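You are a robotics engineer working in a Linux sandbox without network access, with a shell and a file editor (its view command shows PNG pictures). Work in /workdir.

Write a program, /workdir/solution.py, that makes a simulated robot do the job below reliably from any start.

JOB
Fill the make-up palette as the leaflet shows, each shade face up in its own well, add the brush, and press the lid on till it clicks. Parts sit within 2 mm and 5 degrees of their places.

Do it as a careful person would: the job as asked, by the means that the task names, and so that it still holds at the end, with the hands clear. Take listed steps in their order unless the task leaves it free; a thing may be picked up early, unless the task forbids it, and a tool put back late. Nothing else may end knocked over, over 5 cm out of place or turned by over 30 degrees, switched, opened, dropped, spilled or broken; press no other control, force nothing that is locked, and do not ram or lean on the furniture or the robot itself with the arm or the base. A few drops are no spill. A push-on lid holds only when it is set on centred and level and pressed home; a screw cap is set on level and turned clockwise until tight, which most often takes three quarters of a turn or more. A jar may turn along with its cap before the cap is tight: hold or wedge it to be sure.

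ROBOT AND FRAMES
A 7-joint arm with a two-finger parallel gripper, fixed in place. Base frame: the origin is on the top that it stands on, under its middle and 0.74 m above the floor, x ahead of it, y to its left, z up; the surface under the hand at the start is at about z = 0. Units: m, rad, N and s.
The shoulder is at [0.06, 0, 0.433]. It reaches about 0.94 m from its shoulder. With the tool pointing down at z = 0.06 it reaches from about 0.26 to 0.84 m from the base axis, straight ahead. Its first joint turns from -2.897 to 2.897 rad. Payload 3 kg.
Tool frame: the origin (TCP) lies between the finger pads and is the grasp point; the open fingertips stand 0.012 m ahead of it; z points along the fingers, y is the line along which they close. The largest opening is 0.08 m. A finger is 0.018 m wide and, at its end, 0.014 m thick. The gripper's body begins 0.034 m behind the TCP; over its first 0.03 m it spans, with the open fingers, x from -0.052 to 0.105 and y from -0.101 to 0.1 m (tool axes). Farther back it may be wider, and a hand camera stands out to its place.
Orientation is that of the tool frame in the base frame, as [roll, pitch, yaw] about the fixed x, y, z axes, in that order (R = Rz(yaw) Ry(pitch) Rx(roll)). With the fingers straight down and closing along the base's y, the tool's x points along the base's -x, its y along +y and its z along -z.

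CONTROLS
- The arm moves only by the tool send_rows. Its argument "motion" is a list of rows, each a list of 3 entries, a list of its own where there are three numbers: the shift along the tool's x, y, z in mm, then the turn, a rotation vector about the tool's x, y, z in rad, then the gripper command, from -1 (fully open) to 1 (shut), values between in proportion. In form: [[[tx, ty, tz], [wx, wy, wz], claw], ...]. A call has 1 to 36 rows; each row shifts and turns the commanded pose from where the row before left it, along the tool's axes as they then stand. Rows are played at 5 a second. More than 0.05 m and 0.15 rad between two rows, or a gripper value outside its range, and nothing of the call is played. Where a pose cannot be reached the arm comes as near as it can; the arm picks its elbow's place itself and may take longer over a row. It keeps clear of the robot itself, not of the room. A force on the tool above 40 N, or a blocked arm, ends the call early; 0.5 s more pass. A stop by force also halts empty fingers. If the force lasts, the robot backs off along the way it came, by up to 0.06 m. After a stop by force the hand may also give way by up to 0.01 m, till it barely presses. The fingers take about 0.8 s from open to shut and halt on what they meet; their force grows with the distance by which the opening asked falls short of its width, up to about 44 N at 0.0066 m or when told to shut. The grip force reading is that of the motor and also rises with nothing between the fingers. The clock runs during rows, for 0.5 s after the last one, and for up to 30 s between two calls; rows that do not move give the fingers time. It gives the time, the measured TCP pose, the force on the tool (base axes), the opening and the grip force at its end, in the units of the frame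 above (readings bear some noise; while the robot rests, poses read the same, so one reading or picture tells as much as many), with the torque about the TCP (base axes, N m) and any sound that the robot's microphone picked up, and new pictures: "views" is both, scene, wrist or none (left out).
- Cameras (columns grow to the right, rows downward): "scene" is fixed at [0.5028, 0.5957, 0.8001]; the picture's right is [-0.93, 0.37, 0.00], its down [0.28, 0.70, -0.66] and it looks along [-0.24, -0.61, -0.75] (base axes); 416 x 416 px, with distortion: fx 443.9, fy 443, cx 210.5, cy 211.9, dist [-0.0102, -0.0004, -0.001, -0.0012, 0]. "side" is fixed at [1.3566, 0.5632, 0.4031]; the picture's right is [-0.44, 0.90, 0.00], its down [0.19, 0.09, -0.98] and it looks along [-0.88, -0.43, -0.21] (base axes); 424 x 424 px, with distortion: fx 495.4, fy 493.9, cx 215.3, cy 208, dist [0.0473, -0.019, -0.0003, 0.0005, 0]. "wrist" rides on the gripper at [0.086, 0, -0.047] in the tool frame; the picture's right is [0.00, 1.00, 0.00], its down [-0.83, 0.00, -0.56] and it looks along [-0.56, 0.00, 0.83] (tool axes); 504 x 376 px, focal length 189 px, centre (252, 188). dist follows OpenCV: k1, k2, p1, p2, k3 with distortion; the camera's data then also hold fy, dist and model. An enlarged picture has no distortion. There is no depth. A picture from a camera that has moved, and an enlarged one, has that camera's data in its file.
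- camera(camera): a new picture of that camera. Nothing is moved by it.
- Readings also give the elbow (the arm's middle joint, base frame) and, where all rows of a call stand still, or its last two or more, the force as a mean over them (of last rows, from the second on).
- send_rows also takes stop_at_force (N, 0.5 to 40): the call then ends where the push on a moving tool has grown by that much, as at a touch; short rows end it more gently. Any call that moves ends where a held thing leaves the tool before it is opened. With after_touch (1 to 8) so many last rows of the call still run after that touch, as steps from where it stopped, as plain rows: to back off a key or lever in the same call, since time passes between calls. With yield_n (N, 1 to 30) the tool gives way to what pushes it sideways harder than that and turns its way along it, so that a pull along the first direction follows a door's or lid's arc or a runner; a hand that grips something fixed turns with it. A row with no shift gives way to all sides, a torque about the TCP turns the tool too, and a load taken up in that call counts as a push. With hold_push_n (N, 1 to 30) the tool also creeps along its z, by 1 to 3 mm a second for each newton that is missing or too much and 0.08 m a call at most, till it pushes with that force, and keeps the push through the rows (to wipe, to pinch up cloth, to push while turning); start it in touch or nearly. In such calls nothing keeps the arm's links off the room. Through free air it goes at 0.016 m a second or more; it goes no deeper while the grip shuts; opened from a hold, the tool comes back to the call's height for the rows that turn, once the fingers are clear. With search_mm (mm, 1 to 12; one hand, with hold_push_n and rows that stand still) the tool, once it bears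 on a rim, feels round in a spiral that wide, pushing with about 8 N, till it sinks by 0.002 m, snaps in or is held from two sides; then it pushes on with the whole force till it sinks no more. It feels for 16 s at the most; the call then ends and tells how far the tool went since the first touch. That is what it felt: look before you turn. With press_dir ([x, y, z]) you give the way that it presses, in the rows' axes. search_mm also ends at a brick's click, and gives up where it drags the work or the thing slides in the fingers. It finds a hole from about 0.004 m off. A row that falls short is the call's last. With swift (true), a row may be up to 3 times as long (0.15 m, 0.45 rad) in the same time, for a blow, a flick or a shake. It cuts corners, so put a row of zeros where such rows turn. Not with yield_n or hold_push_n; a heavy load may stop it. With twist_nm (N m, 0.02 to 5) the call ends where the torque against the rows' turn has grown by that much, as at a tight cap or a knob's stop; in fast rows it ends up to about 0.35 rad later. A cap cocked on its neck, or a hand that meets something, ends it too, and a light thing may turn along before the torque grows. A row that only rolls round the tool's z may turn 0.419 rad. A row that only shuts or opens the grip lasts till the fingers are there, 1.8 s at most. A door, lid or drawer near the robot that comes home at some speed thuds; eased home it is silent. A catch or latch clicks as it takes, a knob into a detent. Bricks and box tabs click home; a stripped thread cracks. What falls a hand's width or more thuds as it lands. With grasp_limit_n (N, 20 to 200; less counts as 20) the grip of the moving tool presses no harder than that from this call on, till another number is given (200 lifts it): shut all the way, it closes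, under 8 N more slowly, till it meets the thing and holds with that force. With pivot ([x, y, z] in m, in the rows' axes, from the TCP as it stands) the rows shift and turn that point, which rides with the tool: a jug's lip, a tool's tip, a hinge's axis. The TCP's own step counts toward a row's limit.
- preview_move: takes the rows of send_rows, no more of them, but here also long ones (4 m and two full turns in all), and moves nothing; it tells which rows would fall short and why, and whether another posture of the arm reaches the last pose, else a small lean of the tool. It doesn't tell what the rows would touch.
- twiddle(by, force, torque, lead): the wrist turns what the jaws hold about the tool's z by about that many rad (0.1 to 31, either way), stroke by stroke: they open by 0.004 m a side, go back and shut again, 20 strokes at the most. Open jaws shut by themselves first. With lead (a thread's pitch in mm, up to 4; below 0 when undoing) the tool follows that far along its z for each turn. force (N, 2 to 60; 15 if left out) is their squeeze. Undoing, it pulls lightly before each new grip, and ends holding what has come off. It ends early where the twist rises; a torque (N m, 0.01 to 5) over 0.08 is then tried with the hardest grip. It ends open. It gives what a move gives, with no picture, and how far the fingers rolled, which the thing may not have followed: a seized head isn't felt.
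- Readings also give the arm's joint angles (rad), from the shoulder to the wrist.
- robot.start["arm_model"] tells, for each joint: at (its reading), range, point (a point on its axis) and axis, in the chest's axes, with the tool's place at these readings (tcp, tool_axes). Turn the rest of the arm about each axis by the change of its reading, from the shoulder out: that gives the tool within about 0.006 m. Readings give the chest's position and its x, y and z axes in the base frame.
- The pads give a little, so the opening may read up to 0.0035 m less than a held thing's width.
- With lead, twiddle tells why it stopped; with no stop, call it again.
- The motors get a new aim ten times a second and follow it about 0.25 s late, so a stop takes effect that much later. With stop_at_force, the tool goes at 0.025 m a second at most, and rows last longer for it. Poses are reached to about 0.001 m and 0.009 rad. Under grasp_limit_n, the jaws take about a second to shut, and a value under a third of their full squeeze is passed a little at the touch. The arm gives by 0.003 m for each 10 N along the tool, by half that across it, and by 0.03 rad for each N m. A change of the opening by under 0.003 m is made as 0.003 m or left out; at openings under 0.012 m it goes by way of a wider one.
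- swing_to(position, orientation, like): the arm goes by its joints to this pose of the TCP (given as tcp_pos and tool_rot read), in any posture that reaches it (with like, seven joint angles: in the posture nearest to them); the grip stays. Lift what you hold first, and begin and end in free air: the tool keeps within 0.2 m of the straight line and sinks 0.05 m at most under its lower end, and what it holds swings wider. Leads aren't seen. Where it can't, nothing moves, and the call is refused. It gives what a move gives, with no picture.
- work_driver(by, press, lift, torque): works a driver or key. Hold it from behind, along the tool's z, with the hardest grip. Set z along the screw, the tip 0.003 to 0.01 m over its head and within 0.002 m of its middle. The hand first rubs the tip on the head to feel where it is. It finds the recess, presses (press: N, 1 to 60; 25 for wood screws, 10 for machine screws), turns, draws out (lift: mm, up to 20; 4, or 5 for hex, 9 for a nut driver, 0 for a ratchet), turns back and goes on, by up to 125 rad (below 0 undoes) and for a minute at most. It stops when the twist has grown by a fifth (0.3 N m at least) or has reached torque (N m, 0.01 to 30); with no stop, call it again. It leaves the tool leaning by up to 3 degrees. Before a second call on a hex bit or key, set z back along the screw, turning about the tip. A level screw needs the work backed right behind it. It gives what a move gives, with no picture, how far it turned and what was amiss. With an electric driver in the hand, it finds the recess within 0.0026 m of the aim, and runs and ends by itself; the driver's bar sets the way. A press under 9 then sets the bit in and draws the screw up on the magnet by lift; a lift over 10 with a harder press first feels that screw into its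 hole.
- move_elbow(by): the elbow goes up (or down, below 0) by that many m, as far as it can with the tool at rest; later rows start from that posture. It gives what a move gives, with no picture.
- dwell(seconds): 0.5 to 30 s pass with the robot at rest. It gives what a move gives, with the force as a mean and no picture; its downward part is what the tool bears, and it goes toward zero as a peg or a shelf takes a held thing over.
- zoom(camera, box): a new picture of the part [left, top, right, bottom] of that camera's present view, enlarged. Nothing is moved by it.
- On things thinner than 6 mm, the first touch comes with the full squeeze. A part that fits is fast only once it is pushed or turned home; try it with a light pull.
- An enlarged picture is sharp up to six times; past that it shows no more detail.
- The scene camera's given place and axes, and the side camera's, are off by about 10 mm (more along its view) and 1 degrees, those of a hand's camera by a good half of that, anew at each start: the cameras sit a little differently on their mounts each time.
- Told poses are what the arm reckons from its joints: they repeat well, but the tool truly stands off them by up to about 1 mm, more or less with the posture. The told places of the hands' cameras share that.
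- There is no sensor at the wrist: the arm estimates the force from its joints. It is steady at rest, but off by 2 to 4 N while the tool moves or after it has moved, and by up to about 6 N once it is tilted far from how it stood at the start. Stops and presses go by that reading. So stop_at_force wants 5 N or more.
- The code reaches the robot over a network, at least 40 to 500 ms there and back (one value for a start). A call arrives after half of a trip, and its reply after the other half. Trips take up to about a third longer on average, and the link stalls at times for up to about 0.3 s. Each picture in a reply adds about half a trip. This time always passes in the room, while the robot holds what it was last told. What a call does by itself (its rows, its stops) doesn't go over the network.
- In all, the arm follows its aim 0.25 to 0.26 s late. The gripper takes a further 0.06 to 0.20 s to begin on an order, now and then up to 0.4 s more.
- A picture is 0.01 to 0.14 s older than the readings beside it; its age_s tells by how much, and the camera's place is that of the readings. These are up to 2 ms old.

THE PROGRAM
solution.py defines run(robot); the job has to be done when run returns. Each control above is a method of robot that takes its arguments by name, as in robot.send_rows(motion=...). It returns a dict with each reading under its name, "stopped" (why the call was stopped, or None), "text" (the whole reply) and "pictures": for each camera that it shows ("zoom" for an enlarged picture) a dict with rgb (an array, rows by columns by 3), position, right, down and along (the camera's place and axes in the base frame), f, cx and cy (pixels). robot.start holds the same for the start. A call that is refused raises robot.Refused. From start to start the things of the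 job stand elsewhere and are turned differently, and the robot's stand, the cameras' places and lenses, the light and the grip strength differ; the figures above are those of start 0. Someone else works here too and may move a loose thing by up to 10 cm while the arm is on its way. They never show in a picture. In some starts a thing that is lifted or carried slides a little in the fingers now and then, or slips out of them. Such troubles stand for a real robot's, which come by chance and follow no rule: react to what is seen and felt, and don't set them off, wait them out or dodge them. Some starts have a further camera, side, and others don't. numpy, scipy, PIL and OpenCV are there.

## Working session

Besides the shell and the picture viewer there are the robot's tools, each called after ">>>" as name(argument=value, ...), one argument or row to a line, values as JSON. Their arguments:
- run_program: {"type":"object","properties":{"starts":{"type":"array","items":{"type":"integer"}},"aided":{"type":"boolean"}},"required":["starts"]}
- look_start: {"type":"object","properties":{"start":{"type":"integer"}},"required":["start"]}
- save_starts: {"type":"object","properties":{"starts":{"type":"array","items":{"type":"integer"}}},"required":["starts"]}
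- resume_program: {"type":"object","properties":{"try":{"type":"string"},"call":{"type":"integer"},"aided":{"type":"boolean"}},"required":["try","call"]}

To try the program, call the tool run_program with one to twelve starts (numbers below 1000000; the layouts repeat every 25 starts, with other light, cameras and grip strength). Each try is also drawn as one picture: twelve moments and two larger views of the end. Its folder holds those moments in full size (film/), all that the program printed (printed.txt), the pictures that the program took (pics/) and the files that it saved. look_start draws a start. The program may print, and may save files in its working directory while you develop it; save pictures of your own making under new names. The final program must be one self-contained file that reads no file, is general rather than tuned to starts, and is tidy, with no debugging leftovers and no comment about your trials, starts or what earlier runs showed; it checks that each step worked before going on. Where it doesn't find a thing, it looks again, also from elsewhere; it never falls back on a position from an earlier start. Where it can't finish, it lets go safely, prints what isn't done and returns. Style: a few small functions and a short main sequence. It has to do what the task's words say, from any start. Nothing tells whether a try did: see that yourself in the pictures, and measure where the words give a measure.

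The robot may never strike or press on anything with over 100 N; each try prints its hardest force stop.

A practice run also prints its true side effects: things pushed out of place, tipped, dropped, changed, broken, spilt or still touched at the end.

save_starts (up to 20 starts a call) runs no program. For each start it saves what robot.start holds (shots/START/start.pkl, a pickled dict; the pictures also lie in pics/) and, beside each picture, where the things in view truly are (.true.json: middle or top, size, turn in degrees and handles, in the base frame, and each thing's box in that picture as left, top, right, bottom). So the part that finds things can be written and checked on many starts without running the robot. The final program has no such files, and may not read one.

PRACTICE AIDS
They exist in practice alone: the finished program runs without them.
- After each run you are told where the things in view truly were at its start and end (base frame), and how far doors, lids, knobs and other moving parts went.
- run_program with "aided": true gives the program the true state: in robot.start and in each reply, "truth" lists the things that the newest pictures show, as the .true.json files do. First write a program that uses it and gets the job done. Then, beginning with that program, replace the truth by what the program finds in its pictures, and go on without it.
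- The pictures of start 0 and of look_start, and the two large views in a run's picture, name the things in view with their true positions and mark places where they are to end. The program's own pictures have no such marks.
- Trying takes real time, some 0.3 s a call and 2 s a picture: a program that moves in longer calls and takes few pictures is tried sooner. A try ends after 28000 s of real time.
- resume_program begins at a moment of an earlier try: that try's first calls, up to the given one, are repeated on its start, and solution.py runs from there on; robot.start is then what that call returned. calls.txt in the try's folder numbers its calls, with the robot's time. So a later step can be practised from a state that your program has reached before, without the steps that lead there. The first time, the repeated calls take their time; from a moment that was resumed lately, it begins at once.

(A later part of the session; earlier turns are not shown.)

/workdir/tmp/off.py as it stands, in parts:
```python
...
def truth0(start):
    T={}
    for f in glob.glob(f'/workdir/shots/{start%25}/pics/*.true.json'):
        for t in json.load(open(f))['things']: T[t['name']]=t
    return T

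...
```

```bash
cd /workdir && cat > tmp/t8.py <<'EOF'
exec(open('/workdir/tmp/off.py').read())
for s in (200,204,215,217,220):
    T=truth0(s); t=T.get('palette leaflet'); print(s, t and {k:t[k] for k in t if k in('middle','centre','turn','yaw','turned')})
EOF
python3 tmp/t8.py; ls runs/033_start207 runs/033_start207/film | head -30; head -5 runs/033_start207/calls.txt | cut -c1-250; for s in 207 217; do echo "## $s"; grep -i "short\|reach\|force on\|block" runs/033_start$s/calls.txt | cut -c1-200 | head -20; done; cat runs/033*/printed.txt | sed 's/^[a-z]*: //; s/ (stopped in row [0-9]*:/ (/' | sort | uniq -c | sort -rn
```

```text
200 {'centre': [0.524, -0.311, 0.133], 'yaw': -135.0}
204 {'centre': [0.4, -0.591, 0.133], 'yaw': 180.0}
215 {'centre': [0.591, 0.4, 0.133], 'yaw': -90.0}
217 None
220 {'centre': [0.415, -0.596, 0.133], 'yaw': -179.0}
runs/033_start207:
calls.txt
film
film.png
pics
printed.txt
solution.py

runs/033_start207/film:
00_0s.png
01_34s.png
02_67s.png
03_98s.png
04_129s.png
05_171s.png
06_228s.png
07_284s.png
08_358s.png
09_446s.png
10_586s.png
11_694s.png
1 1.4 s send_rows
2 3.1 s send_rows
3 3.3 s camera
4 5.0 s preview_move
5 7.4 s send_rows
## 207
## 217
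     12 The palette is filled and its lid has clicked on.
      6 it did not go into its place
      4 the arm was stopped on its way ( the held thing left the tool; the commanded pose is now the measured one)
      2 there was no way to its place
      2 the hand met something on its way down
      2 the fingers did not close on it as they should
      2 it was no longer where it had been seen
      2 it slipped out of the fingers
```

View /workdir/runs/033_start220/film.png

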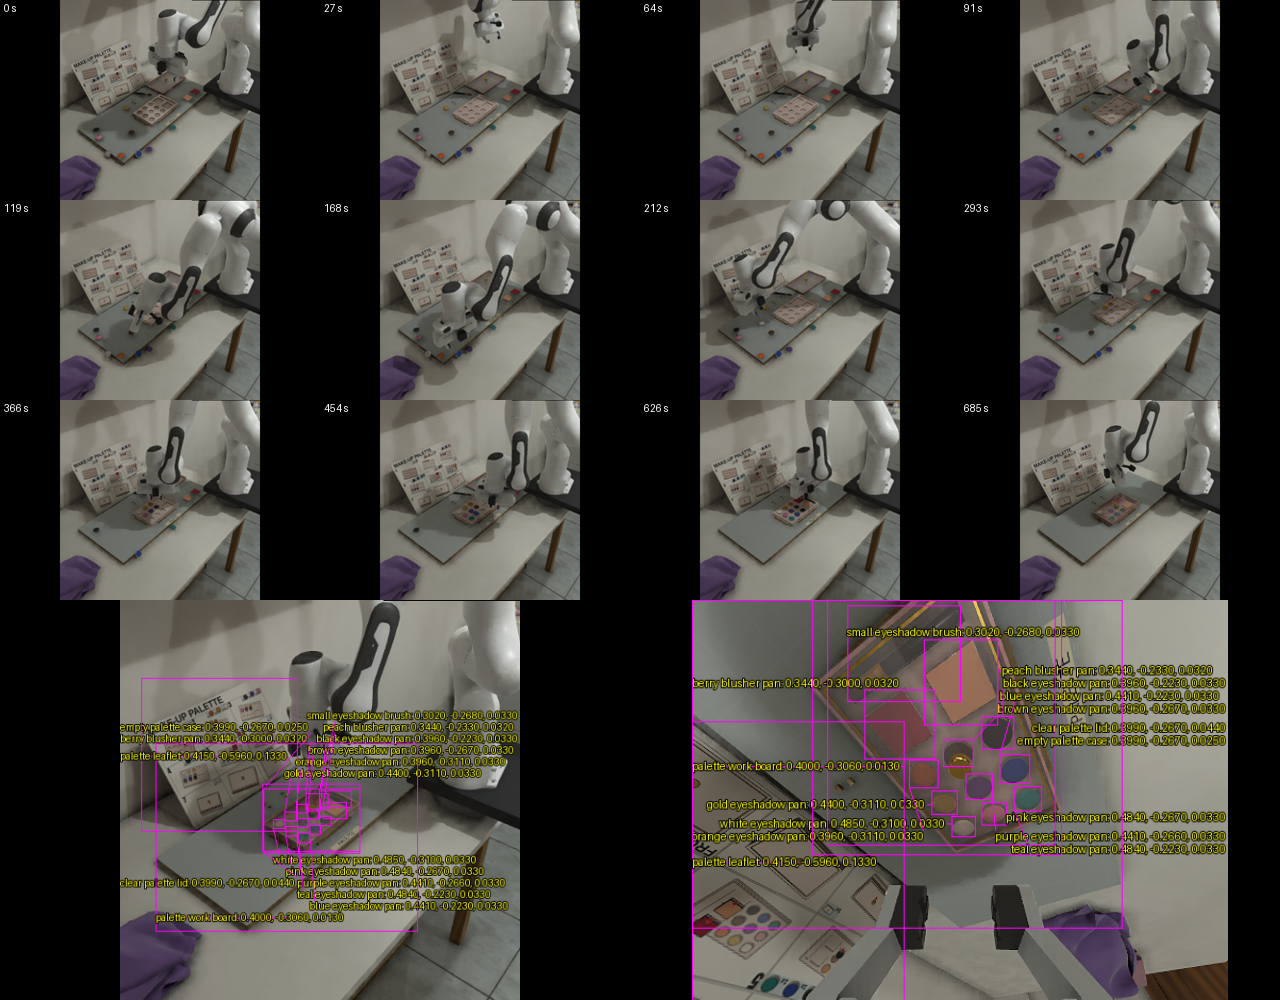

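```bash
cd /workdir && md5sum solution.py tmp/final_v1.py && wc -l solution.py && python3 -c "import ast;ast.parse(open('solution.py').read());print('parses')" && grep -nE "open\(|truth|pickle|np\.load|imread|imwrite|\.save\(" solution.py; ls -d runs/033_* ; for d in runs/033_*; do echo "== $d"; cat $d/printed.txt | tail -n 15; done
```

```text
e0ab31dfb9d70d5a431a722867f23e79  solution.py
e0ab31dfb9d70d5a431a722867f23e79  tmp/final_v1.py
1705 solution.py
parses
runs/033_start200
runs/033_start201
runs/033_start204
runs/033_start207
runs/033_start210
runs/033_start213
runs/033_start215
runs/033_start216
runs/033_start217
runs/033_start218
runs/033_start220
runs/033_start221
== runs/033_start200
orange: the arm was stopped on its way (stopped in row 8: the held thing left the tool; the commanded pose is now the measured one)
The palette is filled and its lid has clicked on.
== runs/033_start201
peach: it slipped out of the fingers
lid: it did not go into its place
The palette is filled and its lid has clicked on.
== runs/033_start204
orange: it was no longer where it had been seen
blue: the arm was stopped on its way (stopped in row 3: the held thing left the tool; the commanded pose is now the measured one)
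The palette is filled and its lid has clicked on.
== runs/033_start207
blue: the hand met something on its way down
The palette is filled and its lid has clicked on.
== runs/033_start210
purple: the fingers did not close on it as they should
The palette is filled and its lid has clicked on.
== runs/033_start213
purple: it did not go into its place
brown: the arm was stopped on its way (stopped in row 6: the held thing left the tool; the commanded pose is now the measured one)
peach: there was no way to its place
The palette is filled and its lid has clicked on.
== runs/033_start215
purple: the fingers did not close on it as they should
brown: it slipped out of the fingers
lid: it did not go into its place
The palette is filled and its lid has clicked on.
== runs/033_start216
The palette is filled and its lid has clicked on.
== runs/033_start217
white: there was no way to its place
blue: the hand met something on its way down
lid: it was no longer where it had been seen
The palette is filled and its lid has clicked on.
== runs/033_start218
The palette is filled and its lid has clicked on.
== runs/033_start220
teal: it did not go into its place
teal: it did not go into its place
blue: the arm was stopped on its way (stopped in row 16: the held thing left the tool; the commanded pose is now the measured one)
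lid: it did not go into its place
The palette is filled and its lid has clicked on.
== runs/033_start221
The palette is filled and its lid has clicked on.
```

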